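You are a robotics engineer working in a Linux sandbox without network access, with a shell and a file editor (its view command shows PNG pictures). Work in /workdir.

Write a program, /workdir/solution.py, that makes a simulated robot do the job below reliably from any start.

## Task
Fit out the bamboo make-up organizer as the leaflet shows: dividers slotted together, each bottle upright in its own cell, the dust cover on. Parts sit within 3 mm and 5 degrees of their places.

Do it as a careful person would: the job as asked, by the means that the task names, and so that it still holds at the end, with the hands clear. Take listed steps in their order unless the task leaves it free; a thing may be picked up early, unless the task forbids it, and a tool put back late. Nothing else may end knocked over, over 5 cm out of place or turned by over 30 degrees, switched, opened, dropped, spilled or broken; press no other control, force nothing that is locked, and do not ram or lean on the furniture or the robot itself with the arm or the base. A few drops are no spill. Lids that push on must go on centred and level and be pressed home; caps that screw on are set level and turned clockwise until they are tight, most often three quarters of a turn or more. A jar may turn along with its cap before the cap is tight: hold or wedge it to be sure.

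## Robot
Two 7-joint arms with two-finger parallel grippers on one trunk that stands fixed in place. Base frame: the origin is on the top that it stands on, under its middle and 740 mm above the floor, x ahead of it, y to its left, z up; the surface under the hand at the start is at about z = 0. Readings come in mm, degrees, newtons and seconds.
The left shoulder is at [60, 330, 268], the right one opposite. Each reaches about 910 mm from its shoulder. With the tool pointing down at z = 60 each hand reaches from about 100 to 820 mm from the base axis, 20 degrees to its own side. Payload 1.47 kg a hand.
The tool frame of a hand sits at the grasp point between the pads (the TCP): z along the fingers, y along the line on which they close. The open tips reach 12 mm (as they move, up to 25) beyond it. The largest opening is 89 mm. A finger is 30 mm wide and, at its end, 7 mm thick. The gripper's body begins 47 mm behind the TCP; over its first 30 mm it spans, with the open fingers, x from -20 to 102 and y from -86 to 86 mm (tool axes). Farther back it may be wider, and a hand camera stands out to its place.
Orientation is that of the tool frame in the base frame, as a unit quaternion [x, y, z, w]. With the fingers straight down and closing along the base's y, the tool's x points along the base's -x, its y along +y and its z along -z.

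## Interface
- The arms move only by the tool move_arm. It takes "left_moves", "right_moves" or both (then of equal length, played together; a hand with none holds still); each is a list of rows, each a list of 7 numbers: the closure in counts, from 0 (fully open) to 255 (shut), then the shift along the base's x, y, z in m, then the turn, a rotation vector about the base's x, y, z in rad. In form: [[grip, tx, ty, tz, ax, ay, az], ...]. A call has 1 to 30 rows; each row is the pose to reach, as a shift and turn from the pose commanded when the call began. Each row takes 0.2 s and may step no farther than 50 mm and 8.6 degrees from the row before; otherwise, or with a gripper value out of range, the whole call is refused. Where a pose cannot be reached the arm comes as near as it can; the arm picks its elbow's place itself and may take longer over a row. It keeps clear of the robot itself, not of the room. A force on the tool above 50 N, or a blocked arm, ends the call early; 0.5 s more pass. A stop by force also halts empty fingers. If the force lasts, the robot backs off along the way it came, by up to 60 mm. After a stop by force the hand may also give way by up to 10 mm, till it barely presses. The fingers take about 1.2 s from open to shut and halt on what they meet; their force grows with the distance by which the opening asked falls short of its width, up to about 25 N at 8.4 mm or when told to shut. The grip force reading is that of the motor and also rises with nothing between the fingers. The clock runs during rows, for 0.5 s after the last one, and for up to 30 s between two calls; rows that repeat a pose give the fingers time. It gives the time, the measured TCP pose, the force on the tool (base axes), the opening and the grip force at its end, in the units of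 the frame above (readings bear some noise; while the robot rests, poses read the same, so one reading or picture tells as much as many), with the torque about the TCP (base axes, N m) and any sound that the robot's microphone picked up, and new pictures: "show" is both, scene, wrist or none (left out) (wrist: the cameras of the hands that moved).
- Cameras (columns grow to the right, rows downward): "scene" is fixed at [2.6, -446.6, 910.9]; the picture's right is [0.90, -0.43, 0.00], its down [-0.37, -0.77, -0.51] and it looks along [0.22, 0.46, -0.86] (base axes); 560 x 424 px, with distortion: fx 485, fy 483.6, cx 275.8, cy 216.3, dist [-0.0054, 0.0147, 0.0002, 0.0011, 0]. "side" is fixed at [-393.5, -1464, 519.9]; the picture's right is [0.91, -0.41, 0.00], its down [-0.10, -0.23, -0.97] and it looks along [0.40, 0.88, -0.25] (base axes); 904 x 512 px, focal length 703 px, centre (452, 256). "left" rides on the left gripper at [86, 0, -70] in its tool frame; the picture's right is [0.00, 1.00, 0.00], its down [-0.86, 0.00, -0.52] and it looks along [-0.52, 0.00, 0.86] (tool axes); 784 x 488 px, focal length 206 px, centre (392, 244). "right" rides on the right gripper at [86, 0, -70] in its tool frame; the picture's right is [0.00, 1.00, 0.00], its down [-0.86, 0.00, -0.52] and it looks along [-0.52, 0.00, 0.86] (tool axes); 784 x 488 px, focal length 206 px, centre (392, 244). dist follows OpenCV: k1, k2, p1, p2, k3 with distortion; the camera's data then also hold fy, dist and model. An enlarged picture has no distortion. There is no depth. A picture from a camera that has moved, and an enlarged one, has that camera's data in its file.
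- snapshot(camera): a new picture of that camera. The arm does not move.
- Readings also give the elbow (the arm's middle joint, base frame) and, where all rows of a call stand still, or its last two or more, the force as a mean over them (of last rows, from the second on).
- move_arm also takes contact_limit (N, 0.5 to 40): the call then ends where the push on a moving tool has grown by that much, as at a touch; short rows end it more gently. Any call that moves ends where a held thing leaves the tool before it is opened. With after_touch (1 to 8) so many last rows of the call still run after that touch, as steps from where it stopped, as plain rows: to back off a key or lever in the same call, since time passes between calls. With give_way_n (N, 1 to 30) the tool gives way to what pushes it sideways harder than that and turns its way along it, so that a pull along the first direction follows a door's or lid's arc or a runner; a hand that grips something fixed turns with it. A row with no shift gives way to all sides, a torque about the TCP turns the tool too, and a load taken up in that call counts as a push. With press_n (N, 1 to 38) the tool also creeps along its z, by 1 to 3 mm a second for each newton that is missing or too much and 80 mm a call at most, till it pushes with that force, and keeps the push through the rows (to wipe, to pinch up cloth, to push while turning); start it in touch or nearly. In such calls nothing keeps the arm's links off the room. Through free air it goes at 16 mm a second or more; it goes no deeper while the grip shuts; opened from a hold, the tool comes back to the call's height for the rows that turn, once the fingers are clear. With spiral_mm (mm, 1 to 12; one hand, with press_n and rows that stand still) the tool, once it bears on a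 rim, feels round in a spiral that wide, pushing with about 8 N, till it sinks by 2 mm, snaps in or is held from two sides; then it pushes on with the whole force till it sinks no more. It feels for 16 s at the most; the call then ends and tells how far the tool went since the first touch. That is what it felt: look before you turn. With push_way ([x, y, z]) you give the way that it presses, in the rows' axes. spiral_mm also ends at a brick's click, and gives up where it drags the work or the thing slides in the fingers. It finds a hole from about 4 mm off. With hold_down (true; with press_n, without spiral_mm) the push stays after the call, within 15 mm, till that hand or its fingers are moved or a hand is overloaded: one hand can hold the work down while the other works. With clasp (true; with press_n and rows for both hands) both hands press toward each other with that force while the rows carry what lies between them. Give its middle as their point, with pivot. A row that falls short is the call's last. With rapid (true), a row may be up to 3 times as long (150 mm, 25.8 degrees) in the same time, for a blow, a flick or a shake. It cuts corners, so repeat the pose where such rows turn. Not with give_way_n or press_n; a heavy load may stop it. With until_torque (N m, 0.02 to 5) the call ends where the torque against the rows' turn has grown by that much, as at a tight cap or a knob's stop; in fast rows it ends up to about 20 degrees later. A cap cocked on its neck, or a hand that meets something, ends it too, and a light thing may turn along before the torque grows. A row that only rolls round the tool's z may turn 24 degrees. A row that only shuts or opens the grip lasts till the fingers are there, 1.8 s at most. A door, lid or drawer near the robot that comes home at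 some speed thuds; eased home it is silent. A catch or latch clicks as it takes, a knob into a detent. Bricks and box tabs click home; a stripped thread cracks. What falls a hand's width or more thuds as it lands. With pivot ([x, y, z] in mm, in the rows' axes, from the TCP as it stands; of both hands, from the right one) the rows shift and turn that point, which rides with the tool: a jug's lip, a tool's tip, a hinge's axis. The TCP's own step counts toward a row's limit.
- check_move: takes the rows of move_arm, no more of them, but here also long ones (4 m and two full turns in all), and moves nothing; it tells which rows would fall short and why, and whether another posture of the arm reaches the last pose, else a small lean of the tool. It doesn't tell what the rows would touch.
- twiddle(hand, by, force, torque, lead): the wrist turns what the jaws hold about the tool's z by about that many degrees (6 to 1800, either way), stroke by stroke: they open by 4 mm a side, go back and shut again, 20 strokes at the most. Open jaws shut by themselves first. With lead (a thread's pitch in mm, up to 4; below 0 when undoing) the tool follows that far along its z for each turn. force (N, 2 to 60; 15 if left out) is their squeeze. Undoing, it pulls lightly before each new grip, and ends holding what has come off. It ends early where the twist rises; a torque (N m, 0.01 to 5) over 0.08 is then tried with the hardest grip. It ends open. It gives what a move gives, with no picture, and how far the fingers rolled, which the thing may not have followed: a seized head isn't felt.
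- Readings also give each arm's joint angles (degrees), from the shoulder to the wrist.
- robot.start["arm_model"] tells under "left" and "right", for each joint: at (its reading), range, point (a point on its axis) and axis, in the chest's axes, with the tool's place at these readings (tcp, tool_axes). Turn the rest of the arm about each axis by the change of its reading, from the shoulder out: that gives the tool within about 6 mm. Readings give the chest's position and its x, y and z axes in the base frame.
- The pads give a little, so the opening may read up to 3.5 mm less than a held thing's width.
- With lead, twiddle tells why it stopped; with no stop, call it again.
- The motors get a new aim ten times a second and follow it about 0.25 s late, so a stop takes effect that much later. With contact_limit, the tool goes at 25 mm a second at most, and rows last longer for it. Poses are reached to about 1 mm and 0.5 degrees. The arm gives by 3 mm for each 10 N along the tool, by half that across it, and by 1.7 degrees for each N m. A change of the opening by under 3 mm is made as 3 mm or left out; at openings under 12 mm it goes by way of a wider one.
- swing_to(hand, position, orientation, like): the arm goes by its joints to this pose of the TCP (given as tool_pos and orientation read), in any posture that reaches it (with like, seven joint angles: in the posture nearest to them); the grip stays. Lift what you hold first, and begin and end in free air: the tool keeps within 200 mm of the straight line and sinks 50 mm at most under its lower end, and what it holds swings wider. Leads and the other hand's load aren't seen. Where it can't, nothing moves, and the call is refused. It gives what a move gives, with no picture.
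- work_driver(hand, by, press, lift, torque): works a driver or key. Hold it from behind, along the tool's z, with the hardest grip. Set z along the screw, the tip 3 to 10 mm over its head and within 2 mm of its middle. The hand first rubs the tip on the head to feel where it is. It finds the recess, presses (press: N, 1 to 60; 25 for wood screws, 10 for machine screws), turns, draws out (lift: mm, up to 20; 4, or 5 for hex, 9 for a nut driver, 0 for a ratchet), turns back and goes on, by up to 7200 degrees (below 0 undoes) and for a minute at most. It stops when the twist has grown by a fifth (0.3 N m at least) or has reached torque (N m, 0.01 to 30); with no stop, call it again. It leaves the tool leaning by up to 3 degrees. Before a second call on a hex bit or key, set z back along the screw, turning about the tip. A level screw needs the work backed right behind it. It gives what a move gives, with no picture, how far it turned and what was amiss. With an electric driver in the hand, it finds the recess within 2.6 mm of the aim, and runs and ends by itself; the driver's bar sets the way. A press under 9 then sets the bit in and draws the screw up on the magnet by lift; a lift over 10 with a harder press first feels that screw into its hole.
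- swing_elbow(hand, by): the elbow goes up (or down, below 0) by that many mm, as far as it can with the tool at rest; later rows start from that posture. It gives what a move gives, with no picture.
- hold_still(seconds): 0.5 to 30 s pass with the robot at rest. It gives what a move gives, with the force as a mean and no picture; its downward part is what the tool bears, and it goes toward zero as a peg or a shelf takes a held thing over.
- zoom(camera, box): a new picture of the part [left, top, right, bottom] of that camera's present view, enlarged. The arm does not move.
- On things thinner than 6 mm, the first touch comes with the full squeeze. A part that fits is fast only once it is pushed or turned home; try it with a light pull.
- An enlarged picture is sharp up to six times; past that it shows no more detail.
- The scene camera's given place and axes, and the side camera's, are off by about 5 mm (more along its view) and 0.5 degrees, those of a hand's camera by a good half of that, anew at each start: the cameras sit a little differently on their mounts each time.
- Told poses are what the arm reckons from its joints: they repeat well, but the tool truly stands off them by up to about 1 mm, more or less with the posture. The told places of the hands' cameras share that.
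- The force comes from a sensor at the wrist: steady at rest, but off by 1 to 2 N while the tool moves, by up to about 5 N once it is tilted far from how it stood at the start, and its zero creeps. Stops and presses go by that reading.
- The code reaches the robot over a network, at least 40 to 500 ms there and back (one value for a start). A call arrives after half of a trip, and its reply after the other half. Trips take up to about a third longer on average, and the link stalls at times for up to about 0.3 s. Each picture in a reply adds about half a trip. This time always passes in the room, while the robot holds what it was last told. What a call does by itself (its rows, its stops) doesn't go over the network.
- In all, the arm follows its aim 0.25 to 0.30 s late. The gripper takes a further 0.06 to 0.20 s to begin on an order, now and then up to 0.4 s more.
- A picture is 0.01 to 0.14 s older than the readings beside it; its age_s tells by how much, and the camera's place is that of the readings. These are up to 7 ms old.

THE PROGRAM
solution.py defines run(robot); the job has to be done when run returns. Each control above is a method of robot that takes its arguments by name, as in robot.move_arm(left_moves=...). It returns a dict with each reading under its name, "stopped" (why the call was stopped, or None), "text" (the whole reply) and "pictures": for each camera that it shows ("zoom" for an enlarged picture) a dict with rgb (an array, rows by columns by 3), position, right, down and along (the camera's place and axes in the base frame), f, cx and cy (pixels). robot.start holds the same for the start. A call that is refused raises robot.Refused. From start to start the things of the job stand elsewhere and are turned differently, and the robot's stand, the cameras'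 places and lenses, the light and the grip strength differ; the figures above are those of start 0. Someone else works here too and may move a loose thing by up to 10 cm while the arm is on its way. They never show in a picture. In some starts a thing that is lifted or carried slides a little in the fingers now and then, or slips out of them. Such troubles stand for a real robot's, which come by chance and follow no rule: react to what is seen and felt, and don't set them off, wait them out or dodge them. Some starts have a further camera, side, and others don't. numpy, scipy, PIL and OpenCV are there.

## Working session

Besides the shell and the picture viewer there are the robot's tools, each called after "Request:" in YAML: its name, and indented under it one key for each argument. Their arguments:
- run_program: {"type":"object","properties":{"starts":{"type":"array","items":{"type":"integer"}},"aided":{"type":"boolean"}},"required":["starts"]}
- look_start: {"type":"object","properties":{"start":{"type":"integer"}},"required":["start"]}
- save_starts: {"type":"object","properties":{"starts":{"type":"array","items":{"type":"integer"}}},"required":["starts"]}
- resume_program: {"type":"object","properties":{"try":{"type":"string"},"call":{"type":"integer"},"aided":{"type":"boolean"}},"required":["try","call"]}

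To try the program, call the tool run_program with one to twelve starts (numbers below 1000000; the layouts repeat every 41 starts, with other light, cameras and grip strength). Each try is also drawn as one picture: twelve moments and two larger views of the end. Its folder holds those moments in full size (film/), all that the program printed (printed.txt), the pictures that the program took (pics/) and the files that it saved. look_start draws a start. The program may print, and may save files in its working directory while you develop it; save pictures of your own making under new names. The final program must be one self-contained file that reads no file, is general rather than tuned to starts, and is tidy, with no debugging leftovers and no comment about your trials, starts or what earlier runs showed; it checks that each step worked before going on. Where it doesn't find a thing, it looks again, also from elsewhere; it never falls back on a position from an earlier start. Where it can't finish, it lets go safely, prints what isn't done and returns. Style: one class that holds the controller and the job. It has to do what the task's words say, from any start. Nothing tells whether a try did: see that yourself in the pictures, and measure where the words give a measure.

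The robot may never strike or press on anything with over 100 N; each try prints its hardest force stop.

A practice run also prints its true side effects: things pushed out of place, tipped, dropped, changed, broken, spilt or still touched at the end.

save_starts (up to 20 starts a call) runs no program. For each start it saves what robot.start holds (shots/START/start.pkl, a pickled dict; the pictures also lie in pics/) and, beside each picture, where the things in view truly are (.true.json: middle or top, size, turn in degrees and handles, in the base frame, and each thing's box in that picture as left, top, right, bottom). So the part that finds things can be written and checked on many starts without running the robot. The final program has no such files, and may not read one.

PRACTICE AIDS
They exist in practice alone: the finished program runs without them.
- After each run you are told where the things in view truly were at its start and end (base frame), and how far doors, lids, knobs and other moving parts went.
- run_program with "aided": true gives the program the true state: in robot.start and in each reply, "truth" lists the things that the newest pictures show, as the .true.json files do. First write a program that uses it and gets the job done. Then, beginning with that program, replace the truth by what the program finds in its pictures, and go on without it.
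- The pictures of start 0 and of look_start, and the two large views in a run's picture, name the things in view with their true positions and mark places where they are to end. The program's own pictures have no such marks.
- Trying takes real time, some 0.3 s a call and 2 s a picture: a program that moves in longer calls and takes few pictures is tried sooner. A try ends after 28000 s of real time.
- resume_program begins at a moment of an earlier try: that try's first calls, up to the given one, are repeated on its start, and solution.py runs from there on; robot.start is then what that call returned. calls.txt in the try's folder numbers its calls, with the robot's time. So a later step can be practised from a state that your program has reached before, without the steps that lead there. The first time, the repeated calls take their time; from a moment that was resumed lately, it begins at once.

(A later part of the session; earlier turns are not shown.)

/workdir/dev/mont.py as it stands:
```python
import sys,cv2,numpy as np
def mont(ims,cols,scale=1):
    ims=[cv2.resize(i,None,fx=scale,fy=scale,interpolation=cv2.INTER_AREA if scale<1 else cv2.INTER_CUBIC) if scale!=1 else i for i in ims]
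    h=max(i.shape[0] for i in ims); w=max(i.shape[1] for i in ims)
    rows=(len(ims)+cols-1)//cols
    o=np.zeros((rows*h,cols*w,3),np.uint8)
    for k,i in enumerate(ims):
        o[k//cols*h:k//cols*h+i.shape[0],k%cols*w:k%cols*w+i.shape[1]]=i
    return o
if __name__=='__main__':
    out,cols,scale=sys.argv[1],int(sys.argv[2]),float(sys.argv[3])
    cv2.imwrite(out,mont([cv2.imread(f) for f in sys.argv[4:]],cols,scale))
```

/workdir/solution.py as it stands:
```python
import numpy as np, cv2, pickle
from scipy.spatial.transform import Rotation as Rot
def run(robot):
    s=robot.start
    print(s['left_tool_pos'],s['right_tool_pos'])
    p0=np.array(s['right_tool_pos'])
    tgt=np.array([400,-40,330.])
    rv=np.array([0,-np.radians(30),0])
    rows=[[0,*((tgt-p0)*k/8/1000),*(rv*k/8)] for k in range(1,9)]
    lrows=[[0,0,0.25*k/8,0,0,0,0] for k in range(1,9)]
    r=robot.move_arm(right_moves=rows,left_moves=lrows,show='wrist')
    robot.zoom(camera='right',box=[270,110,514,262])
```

View /tmp/m1.png

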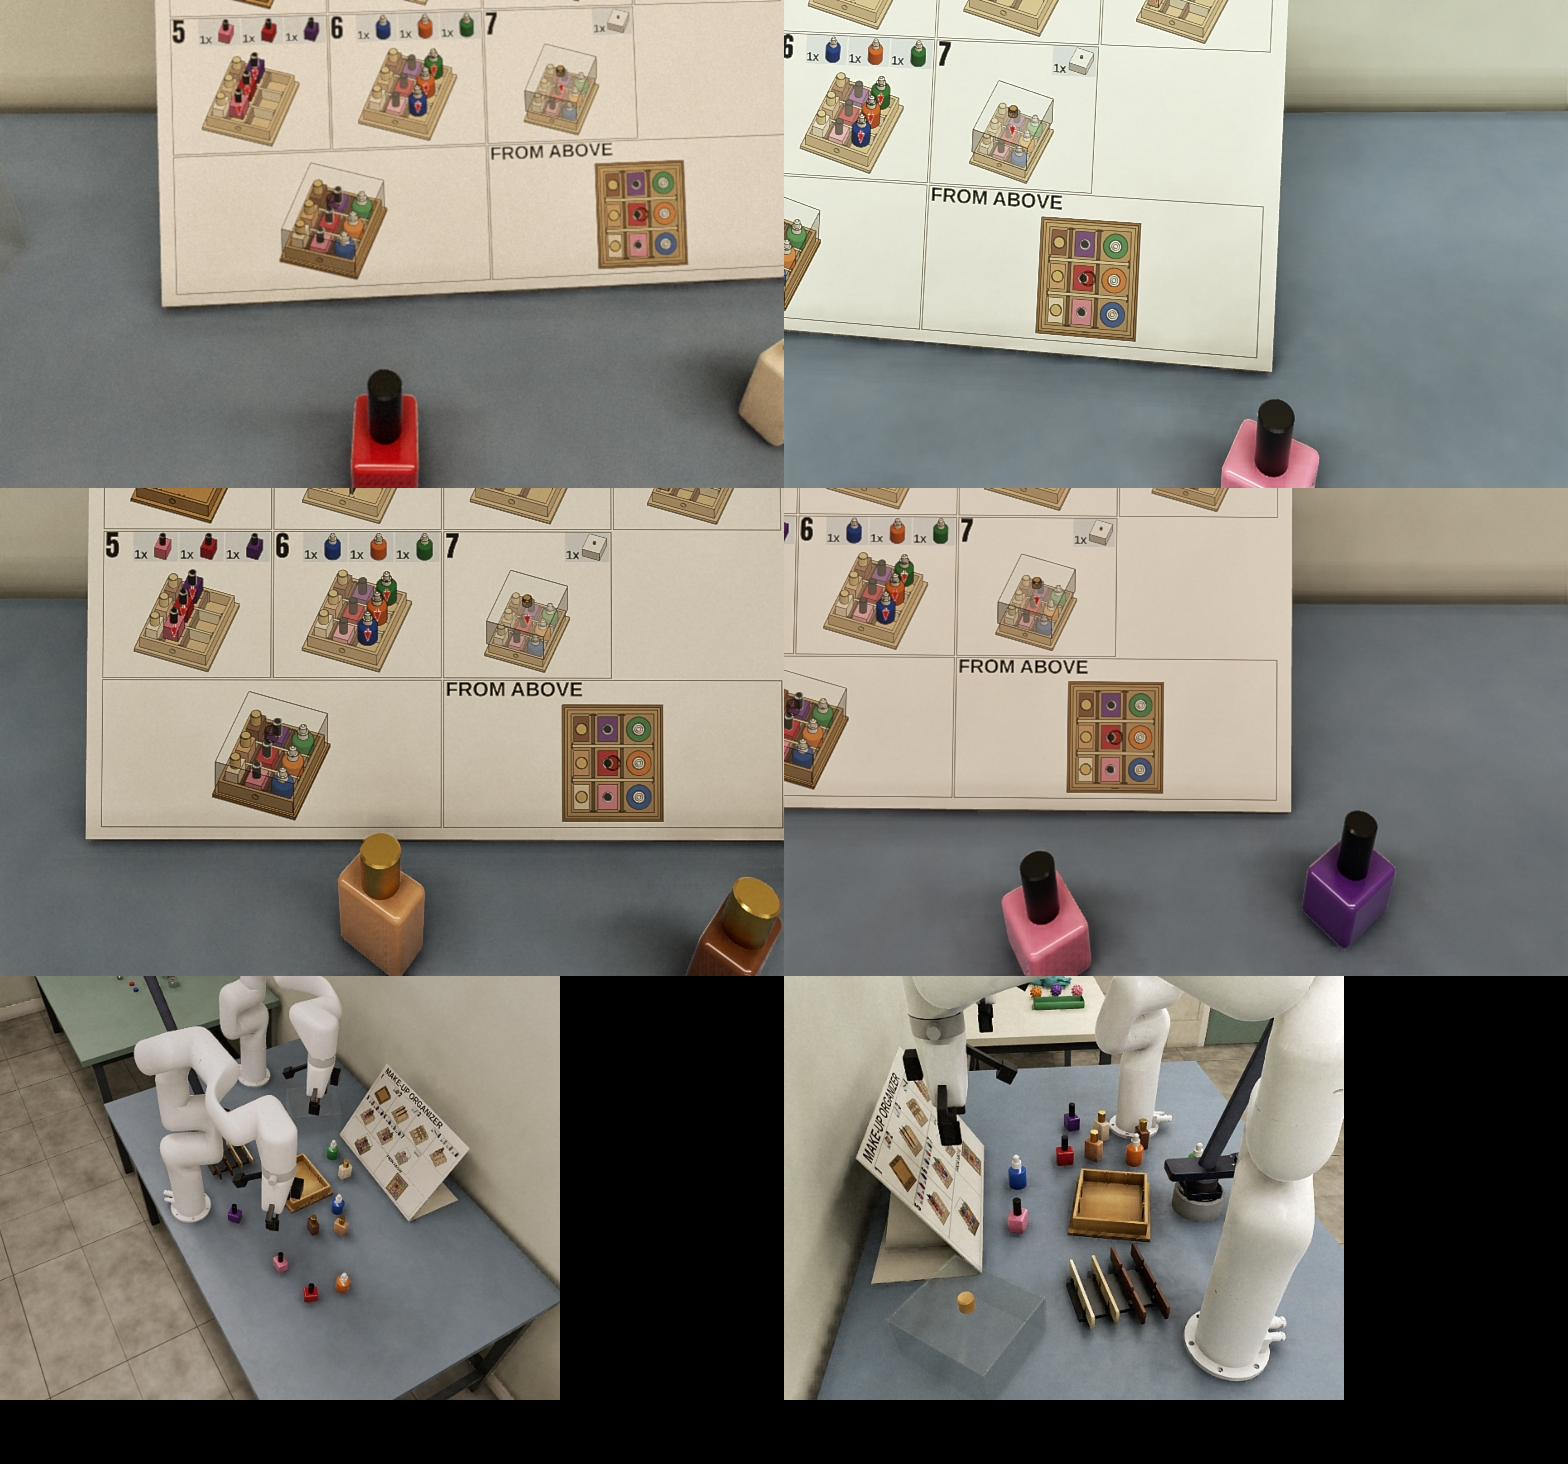

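```bash
cd /workdir; cat > dev/xbase.py <<'E'
import numpy as np, cv2, pickle, time
from scipy.spatial.transform import Rotation as Rot
SH={'left':np.array([60.,330.]),'right':np.array([60.,-330.])}
def wrap(a): return (a+180)%360-180
def down(phi,tilt=0):
    c,s=np.cos(np.radians(phi)),np.sin(np.radians(phi))
    return np.array([[c,s,0],[s,-c,0],[0,0,-1.]])@Rot.from_rotvec([0,np.radians(tilt),0]).as_matrix()
class X:
    def __init__(s,robot):
        s.rb=robot; s.r=robot.start; s.grip={'left':0,'right':0}; s.log=[]
        s.truth={}
        s.note(s.r)
    def note(s,r):
        if 'left_tool_pos' in r: s.r=r
        if r.get('truth'): s.truth=r['truth']
        return r
    def pose(s,h): return np.array(s.r[h+'_tool_pos'],float),Rot.from_quat(s.r[h+'_orientation']).as_matrix()
    def rad(s,h,p): d=np.array(p[:2])-SH[h]; return np.degrees(np.arctan2(d[1],d[0]))
    def go(s,h,p,phi,tilt=0,grip=None,step=40,hold=1,**kw):
        p0,R0=s.pose(h); p=np.array(p,float)
        if grip is not None: s.grip[h]=grip
        phi0=np.degrees(np.arctan2(R0[0,1],-R0[1,1])); t0=np.degrees(np.arcsin(R0[2,0]))
        j7=s.r[h+'_joint angles'][6]
        sg=1 if h=='left' else -1
        a0=wrap(phi0-s.rad(h,p0))
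        if abs(a0)>120 and np.sign(a0)!=np.sign(j7*sg): a0+=360*np.sign(j7*sg)
        a1=wrap(phi-s.rad(h,p))
        dphi=(a1-a0)+wrap(s.rad(h,p)-s.rad(h,p0))
        n=int(max(1,np.ceil(np.linalg.norm(p-p0)/step),np.ceil((abs(dphi)+abs(tilt-t0))/8)))
        way=[(p0+(p-p0)*k/n,down(phi0+dphi*k/n,t0+(tilt-t0)*k/n)) for k in range(1,n+1)]
        way+=[way[-1]]*hold
        while way:
            part,way=way[:20],way[20:]
            rows=[[s.grip[h],*((q-p0)/1000),*Rot.from_matrix(R@R0.T).as_rotvec()] for q,R in part]
            r=s.note(s.rb.move_arm(**{h+'_moves':[[float(v) for v in x] for x in rows]},**kw))
            p0,R0=s.pose(h)
            if r['stopped']: print('stopped',r['stopped']); break
        e=p0-p; er=np.degrees(Rot.from_matrix(R0@down(phi,tilt).T).as_rotvec())
        print(h,p.round(),round(phi),'err',e.round(1),er.round(2),'j',s.r[h+'_joint angles'],'F',s.r[h+'_contact_force'],'op',s.r[h+'_opening'])
        return r
    def fingers(s,h,g):
        s.grip[h]=g
        r=s.note(s.rb.move_arm(**{h+'_moves':[[g,0,0,0,0,0,0]]*2}))
        print('grip',g,r[h+'_opening'],r[h+'_gripper_force'])
        return r
    def shot(s,cam,tag,pts=None):
        if pts is None:
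            r=s.rb.snapshot(camera=cam); v=r['pictures'][cam]
        else:
            if cam in SH:
                p,R=s.pose(cam); C=p+R@[86,0,-70]; A=R@np.array([[0,1,0],[-.857,0,-.5153],[-.5153,0,.857]]).T; f,c,sz=206.4,np.array([392,244]),(784,488)
            else:
                v=s.rb.start['pictures'][cam]; C=v['position']; A=np.array([v['right'],v['down'],v['along']]).T; f,c,sz=v['f'],np.array([v['cx'],v['cy']]),v['rgb'].shape[1::-1]
            q=(np.array(pts)-C)@A; uv=c+f*q[:,:2]/q[:,2:]
            lo=np.maximum(uv.min(0),0); hi=np.minimum(uv.max(0),sz)
            r=s.rb.zoom(camera=cam,box=[int(lo[0]),int(lo[1]),int(hi[0]),int(hi[1])]); v=r['pictures']['zoom']
        s.note(r)
        v=dict(v); v['cam']=cam; v['tag']=tag; v['reading']={k:x for k,x in s.r.items() if k not in('pictures','arm_model')}
        s.log.append(v); return v
    def thing(s,n,k=0): return [t for t in s.rb.start['truth'] if n in t['name']][k]
    def save(s): pickle.dump(s.log,open('log.pkl','wb'))
def box(c,r,z0,z1): return [[c[0]+a*r,c[1]+b*r,z] for a in(-1,1) for b in(-1,1) for z in(z0,z1)]
E
cat > dev/x1.py <<'E'
def run(robot):
    x=X(robot)
    print(robot.start['truth'][:2])
    x.go('right',[300,-550,300],-90)
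    T=np.array(x.thing('bamboo')['centre']); ty=x.thing('bamboo')['yaw']
    for phi,z,back in [(ty+180,150,0),(ty+270,150,0),(ty,150,0),(ty+95,150,0),(ty+135+90,190,70),(ty+315,120,40)]:
        u=np.array([np.cos(np.radians(phi)),np.sin(np.radians(phi)),0])
        x.go('left',[T[0]+u[0]*(back-20),T[1]+u[1]*(back-20),z],phi)
        x.shot('left','tray',box(T,95,0,38))
    x.shot('left','open')
    for g in (60,120,180,210,230,255):
        x.fingers('left',g)
        if g in(120,210,255):
            x.shot('left','g%d'%g)
            x.shot('scene','g%d'%g,box(x.pose('left')[0],90,80,260))
    x.fingers('left',0)
    D=np.array(x.thing('holder')['centre']); dy=x.thing('holder')['yaw']
    for phi,z,back in [(dy,130,0),(dy+45,130,30),(dy+90,110,60),(dy+180,130,0)]:
        u=np.array([np.cos(np.radians(phi)),np.sin(np.radians(phi)),0])
        x.go('left',[D[0]+u[0]*(back-20),D[1]+u[1]*(back-20),z],phi)
        x.shot('left','div',box(D,85,0,38))
    D=np.array(x.thing('cover')['centre']); dy=x.thing('cover')['yaw']
    x.go('left',[D[0]-100,D[1],220],90)
    for phi,z,back in [(dy,190,0),(dy-90,190,30),(dy-135,170,60)]:
        u=np.array([np.cos(np.radians(phi)),np.sin(np.radians(phi)),0])
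        x.go('left',[D[0]+u[0]*(back-20),D[1]+u[1]*(back-20),z],phi)
        x.shot('left','cover',box(D,105,0,109))
    x.go('left',[300,550,300],90)
    x.go('right',[330,-350,200],-90)
    for n in ('red','blue','beige'):
        D=np.array(x.thing(n)['centre'])
        for phi,z,back in [(-100,115,0),(0,115,40),(100,115,20)]:
            u=np.array([np.cos(np.radians(phi)),np.sin(np.radians(phi)),0])
            x.go('right',[D[0]+u[0]*back,D[1]+u[1]*back,z],phi)
            x.shot('right',n,box(D,32,0,80))
    x.save()
E
cat dev/xbase.py dev/x1.py > solution.py
```

```text
(no output)
```

Request:
run_program:
  starts: [0]
  aided: true

```text
start 0: the program ran to its end; ended at 109 s after 67 calls; force stops 0; side effects: none; picture: runs/006_start0/film.png
truly, at the start (base frame, mm): bamboo organizer middle [439.0, 53.0, 19.0], turned 101.0 degrees; long brown divider middle [134.0, 176.0, 23.0], turned -81.0 degrees; short cream divider middle [213.0, 189.0, 23.0], turned -81.0 degrees; long brown divider middle [174.0, 182.0, 23.0], turned -81.0 degrees; short cream divider middle [253.0, 195.0, 23.0], turned -81.0 degrees; brown foundation bottle middle [173.0, -283.0, 37.0], turned 122.0 degrees; beige foundation bottle middle [439.0, -215.0, 37.0], turned 117.0 degrees; cream foundation bottle middle [377.0, -198.0, 37.0], turned -18.0 degrees; purple nail lacquer bottle middle [193.0, -25.0, 35.0], turned -23.0 degrees; red nail lacquer bottle middle [358.0, -398.0, 35.0], turned -121.0 degrees; pink nail lacquer bottle middle [531.0, -105.0, 35.0], turned 45.0 degrees; green serum bottle middle [275.0, 43.0, 39.0], turned -53.0 degrees; orange serum bottle middle [342.0, -87.0, 39.0], turned 173.0 degrees; blue serum bottle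 middle [285.0, -257.0, 39.0], turned -107.0 degrees; clear dust cover middle [527.0, 297.0, 55.0], turned 59.0 degrees; divider holder middle [193.0, 186.0, 9.0], turned -81.0 degrees
truly, at the end (base frame, mm): bamboo organizer middle [439.0, 53.0, 19.0], turned 101.0 degrees; long brown divider middle [134.0, 176.0, 23.0], turned -81.0 degrees; short cream divider middle [213.0, 189.0, 23.0], turned -81.0 degrees; long brown divider middle [174.0, 182.0, 23.0], turned -81.0 degrees; short cream divider middle [253.0, 195.0, 23.0], turned -81.0 degrees; brown foundation bottle middle [173.0, -283.0, 37.0], turned 122.0 degrees; beige foundation bottle middle [439.0, -215.0, 37.0], turned 117.0 degrees; cream foundation bottle middle [377.0, -198.0, 37.0], turned -18.0 degrees; purple nail lacquer bottle middle [193.0, -25.0, 35.0], turned -23.0 degrees; red nail lacquer bottle middle [358.0, -398.0, 35.0], turned -121.0 degrees; pink nail lacquer bottle middle [531.0, -105.0, 35.0], turned 45.0 degrees; green serum bottle middle [275.0, 43.0, 39.0], turned -53.0 degrees; orange serum bottle middle [342.0, -87.0, 39.0], turned 173.0 degrees; blue serum bottle middle [285.0, -257.0, 39.0], turned -107.0 degrees; clear dust cover middle [527.0, 297.0, 55.0], turned 59.0 degrees; organizer leaflet middle [695.0, -39.0, 133.0], turned -89.0 degrees
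-0.1 -0.3] [ 0.11 -0.04  0.25] j [45.8, -53.3, 1.0, 174.0, 0.9, 59.3, 10.3] F [0.1, -0.2, 0.1] op 88.8
left [233. 192. 110.] 9 err [-0.2 -0.1  0.1] [ 0.01 -0.11 -0.17] j [32.2, -45.6, 8.1, 174.1, 7.4, 51.3, 42.2] F [-0.1, -0.2, 0.0] op 88.8
left [196. 166. 130.] 99 err [0.2 0.1 0.2] [-0.06 -0.25  0.08] j [21.9, -57.4, 32.0, 171.8, 29.6, 64.2, 125.9] F [-0.2, 0.0, 0.0] op 88.8
left [427. 297. 220.] 90 err [-0.1  0.5  0.2] [0.   0.49 0.  ] j [-6.5, -19.0, 10.6, 137.0, 3.9, 62.2, 91.6] F [-0.1, -0.2, 0.1] op 88.8
left [517. 280. 190.] 59 err [ 0.2 -0.8 -0.3] [-0.2  -0.11 -0.02] j [-3.9, 0.4, 10.1, 123.1, 0.1, 56.4, 65.2] F [0.0, -0.1, 0.0] op 88.8
left [536. 292. 190.] -31 err [0.2 0.4 0.3] [-0.11  0.03  0.04] j [-5.5, 3.7, 10.2, 119.1, -0.6, 57.1, -26.0] F [0.1, -0.2, 0.0] op 88.8
left [537. 258. 170.] -76 err [-0.1 -0.3 -0.3] [-0.18  0.14 -0.03] j [-4.6, 6.2, 13.5, 119.7, -1.6, 54.4, -66.3] F [-0.1, 0.0, 0.0] op 88.8
left [300. 550. 300.] 90 err [ 0.2 -0.5 -0.3] [-0.08 -0.08 -0.16] j [-41.9, -30.1, -0.5, 133.1, -0.1, 77.0, 47.5] F [0.1, -0.1, -0.1] op 88.8
right [ 330. -350.  200.] -90 err [0.9 0.4 1.2] [ 0.08 -0.08 -0.32] j [2.5, -39.9, -6.1, 155.4, -4.2, 64.3, 89.9] F [0.4, 0.0, 0.3] op 88.8
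right [ 358. -398.  115.] -100 err [-0.6 -0.4 -0.8] [ 0.07 -0.09  0.02] j [-1.7, -22.5, -12.1, 159.1, -6.6, 43.0, 91.8] F [0.1, 0.2, 0.1] op 88.8
right [ 398. -398.  115.] 0 err [0.5 0.7 0. ] [-0.11  0.23 -0.11] j [15.1, -14.8, -26.8, 151.3, -10.0, 42.6, -3.5] F [0.1, 0.0, 0.1] op 88.8
right [ 355. -378.  115.] 100 err [-0.2 -0.6  0.3] [0.4  0.12 0.39] j [30.5, -30.5, -42.5, 158.8, -26.9, 48.2, -89.4] F [0.2, -0.1, -0.1] op 88.8
right [ 285. -257.  115.] -100 err [-0.2  0.3  0.2] [0.09 0.07 0.1 ] j [2.9, -42.0, 17.7, 170.6, 15.4, 51.2, 106.4] F [0.2, 0.0, -0.1] op 88.8
right [ 325. -257.  115.] 0 err [ 0.5 -1.  -0.1] [ 0.11  0.34 -0.34] j [19.8, -29.2, -5.2, 164.1, -3.4, 45.4, 17.9] F [0.2, -0.1, -0.1] op 88.8
right [ 282. -237.  115.] 100 err [-0.9  0.8  0. ] [0.32 0.03 0.23] j [41.1, -41.7, -21.5, 169.9, -17.9, 51.0, -64.0] F [0.4, 0.0, -0.1] op 88.8
right [ 439. -215.  115.] -100 err [ 0.   0.5 -0.6] [ 0.01  0.16 -0.23] j [11.2, -3.7, 5.7, 141.6, 0.7, 42.1, 116.6] F [0.0, 0.0, -0.1] op 88.8
right [ 479. -215.  115.] 0 err [ 0.  -0.1 -0.2] [0.23 0.11 0.  ] j [10.7, 2.9, 4.6, 133.8, 0.0, 43.3, 15.3] F [0.0, 0.1, -0.1] op 88.8
right [ 436. -195.  115.] 100 err [-0.3 -0.2  0.4] [ 0.18 -0.15 -0.02] j [13.1, -3.6, 6.6, 141.4, 0.8, 42.0, -80.9] F [0.3, 0.1, -0.1] op 88.8
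```

```bash
cd /workdir; ls runs/006_start0; head -c 3000 runs/006_start0/printed.txt; python3 - <<'E'
import pickle,cv2,sys
sys.path.insert(0,'dev')
from mont import mont
L=pickle.load(open('runs/006_start0/log.pkl','rb'))
print([(i,v['tag'],round(v['f'])) for i,v in enumerate(L)])
b=lambda idx:[L[i]['rgb'][...,::-1] for i in idx]
cv2.imwrite('/tmp/m1.png',mont(b(range(6)),2))
cv2.imwrite('/tmp/m2.png',mont(b(range(7,13)),2))
E
```

```text
calls.txt
film
film.png
log.pkl
pics
printed.txt
solution.py
[{'name': 'bamboo organizer', 'centre': [439.0, 53.0, 19.0], 'size': [158.0, 182.0, 38.0], 'yaw': 101.0, 'tilt': 0, 'foot_top_z': [0.0, 38.0]}, {'name': 'long brown divider', 'centre': [134.0, 176.0, 23.0], 'size': [153.0, 5.0, 30.0], 'yaw': -81.0, 'tilt': 0, 'foot_top_z': [8.0, 38.0]}]
right [ 300. -550.  300.] -90 err [-1.  -0.3 -0.5] [-0.    0.16  0.16] j [-5.9, -35.2, -28.0, 132.5, -16.0, 79.8, 63.3] F [0.3, 0.0, -0.2] op 88.8
left [435.  73. 150.] 281 err [ 0.3  0.1 -0.2] [ 0.02 -0.16  0.12] j [29.7, 2.9, 4.8, 127.3, -0.5, 49.8, -44.1] F [-0.2, -0.3, -0.2] op 88.8
left [419.  49. 150.] 371 err [-0.6  0.4  0.4] [-0.1  -0.13 -0.33] j [32.9, 2.8, 5.2, 127.3, -0.3, 49.8, 49.0] F [0.1, -0.2, -0.3] op 88.8
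left [443.  33. 150.] 101 err [ 0.9 -0.5 -0.1] [-0.1   0.23  0.12] j [36.0, 8.2, 1.7, 120.6, 0.0, 51.3, 138.8] F [-0.1, -0.2, -0.3] op 88.8
left [458.  59. 150.] 196 err [0.1 0.6 0.5] [-0.11 -0.02  0.33] j [15.5, 7.9, 19.2, 121.4, -3.2, 51.0, -127.1] F [0.2, -0.2, -0.1] op 88.8
left [480.  25. 190.] 326 err [-0.1 -0.2 -0.2] [0.14 0.08 0.03] j [30.8, 11.7, 5.6, 109.0, -1.4, 59.7, 2.9] F [-0.2, -0.4, 0.0] op 88.8
left [450.  70. 120.] 416 err [0.5 0.5 0.2] [ 0.05 -0.1   0.05] j [35.1, 8.2, -1.4, 126.0, 0.1, 45.8, 89.7] F [0.0, 0.0, 0.2] op 88.8
grip 60 68.1 0.0
grip 120 46.8 0.1
grip 180 26.1 0.0
grip 210 15.9 0.0
grip 230 8.1 0.1
grip 255 0.0 20.4
grip 0 88.8 0.1
left [190. 206. 130.] -81 err [-0.5 -0.6  0.3] [-0.1   0.24 -0.08] j [52.1, -64.7, -10.3, 177.5, -9.8, 67.2, -29.7] F [0.1, -0.2, -0.3] op 88.8
left [201. 180. 130.] -36 err [ 0.5 -0.1 -0.3] [ 0.11 -0.04  0.25] j [45.8, -53.3, 1.0, 174.0, 0.9, 59.3, 10.3] F [0.1, -0.2, 0.1] op 88.8
left [233. 192. 110.] 9 err [-0.2 -0.1  0.1] [ 0.01 -0.11 -0.17] j [32.2, -45.6, 8.1, 174.1, 7.4, 51.3, 42.2] F [-0.1, -0.2, 0.0] op 88.8
left [196. 166. 130.] 99 err [0.2 0.1 0.2] [-0.06 -0.25  0.08] j [21.9, -57.4, 32.0, 171.8, 29.6, 64.2, 125.9] F [-0.2, 0.0, 0.0] op 88.8
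left [427. 297. 220.] 90 err [-0.1  0.5  0.2] [0.   0.49 0.  ] j [-6.5, -19.0, 10.6, 137.0, 3.9, 62.2, 91.6] F [-0.1, -0.2, 0.1] op 88.8
left [517. 280. 190.] 59 err [ 0.2 -0.8 -0.3] [-0.2  -0.11 -0.02] j [-3.9, 0.4, 10.1, 123.1, 0.1, 56.4, 65.2] F [0.0, -0.1, 0.0] op 88.8
left [536. 292. 190.] -31 err [0.2 0.4 0.3] [-0.11  0.03  0.04] j [-5.5, 3.7, 10.2, 119.1, -0.6, 57.1, -26.0] F [0.1, -0.2, 0.0] op 88.8
left [537. 258. 170.] -76 err [-0.1 -0.3 -0.3] [-0.18  0.14 -0.03] j [-4.6, 6.2, 13.5, 119.7, -1.6, 54.4, -66.3] F [-0.1, 0.0, 0.0] op 88.8
left [300. 550. 300.] 90 err [ 0.2 -0.5 -0.3] [-0.08 -0.08 -0.16] j [-41.9, -30.1, -0.5, 133.1, -0.1, 77.0, 47.5] F [0.1, -0.1, -0.1] op 88.8
right [ 330. -350.  200.] -90 err [0.9 0.4 1.2] [ 0.08 -0.08 -0.32] j [2.5, -39.9, -6.1, 155.4, -4.2, 64.3, 89.9] F [0.4, 0.0, 0.3] op 88.8
right [ 358. -398.  115.] -100 err [-0.6 -0.4 -0.8] [ 0.07 -0.09  0.02] j [-1.7, -22.5, -12.1, 159.1, -6.6, 43.0, 91.8] F [0.1, 0.2, 0.1] op 88.8
right [ 398. -398.  115.] 0 err [0.5 0.7 0. ] [-0.11  0.23 -0.11] j [15.1, -[(0, 'tray', 395), (1, 'tray', 398), (2, 'tray', 392), (3, 'tray', 369), (4, 'tray', 522), (5, 'tray', 362), (6, 'open', 206), (7, 'g120', 206), (8, 'g120', 1344), (9, 'g210', 206), (10, 'g210', 1344), (11, 'g255', 206), (12, 'g255', 1344), (13, 'div', 427), (14, 'div', 403), (15, 'div', 542), (16, 'div', 423), (17, 'cover', 303), (18, 'cover', 297), (19, 'cover', 398), (20, 'red', 775), (21, 'red', 899), (22, 'red', 806), (23, 'blue', 781), (24, 'blue', 891), (25, 'blue', 806), (26, 'beige', 775), (27, 'beige', 891), (28, 'beige', 812)]
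```

View /tmp/m1.png

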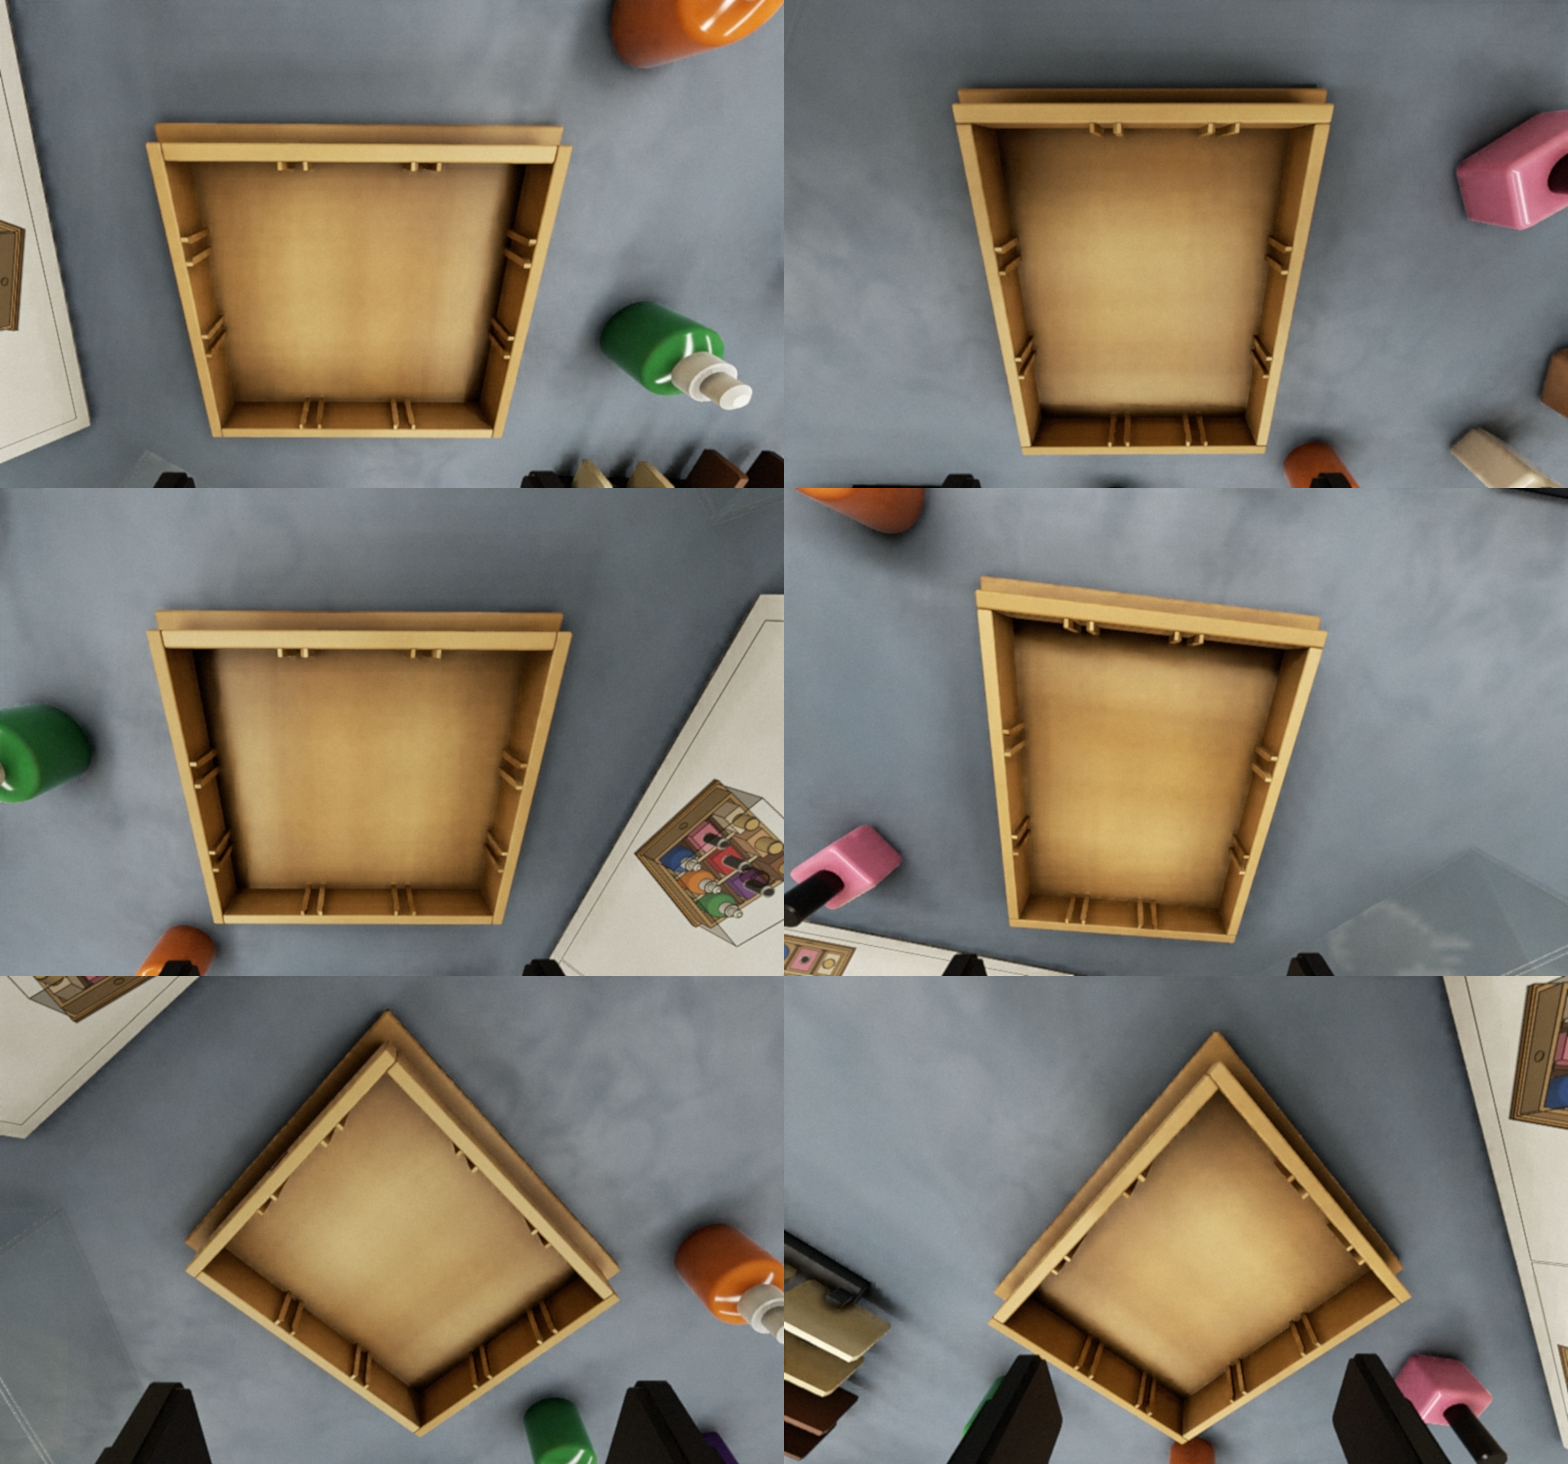

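View /tmp/m2.png

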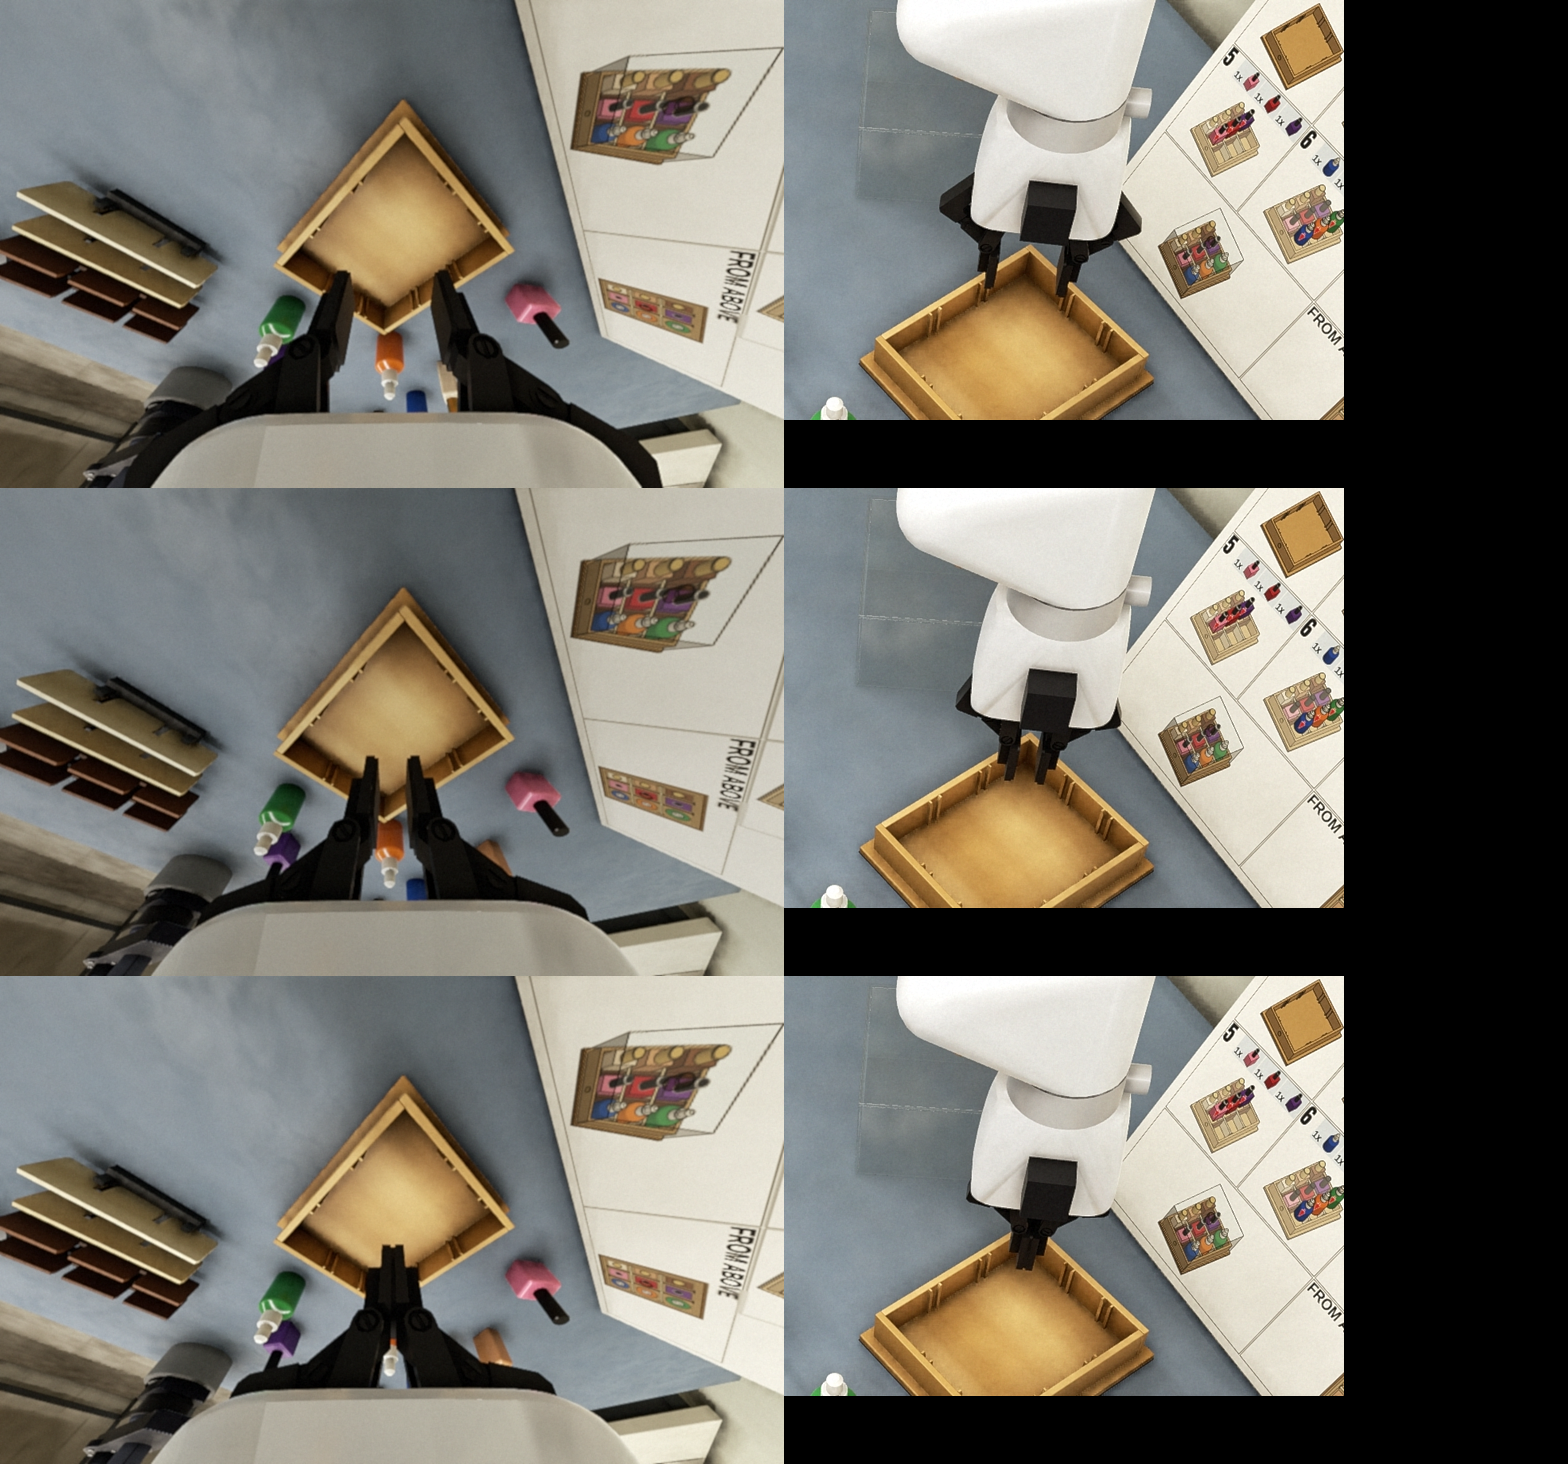

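```bash
cd /workdir; python3 - <<'E'
import pickle,cv2,sys
sys.path.insert(0,'dev')
from mont import mont
L=pickle.load(open('runs/006_start0/log.pkl','rb'))
b=lambda idx:[L[i]['rgb'][...,::-1] for i in idx]
cv2.imwrite('/tmp/m1.png',mont(b([13,14,15,17,18,19]),2))
cv2.imwrite('/tmp/m3.png',mont([i[:,150:640] for i in b(range(20,29))],3))
E
```

```text
(no output)
```

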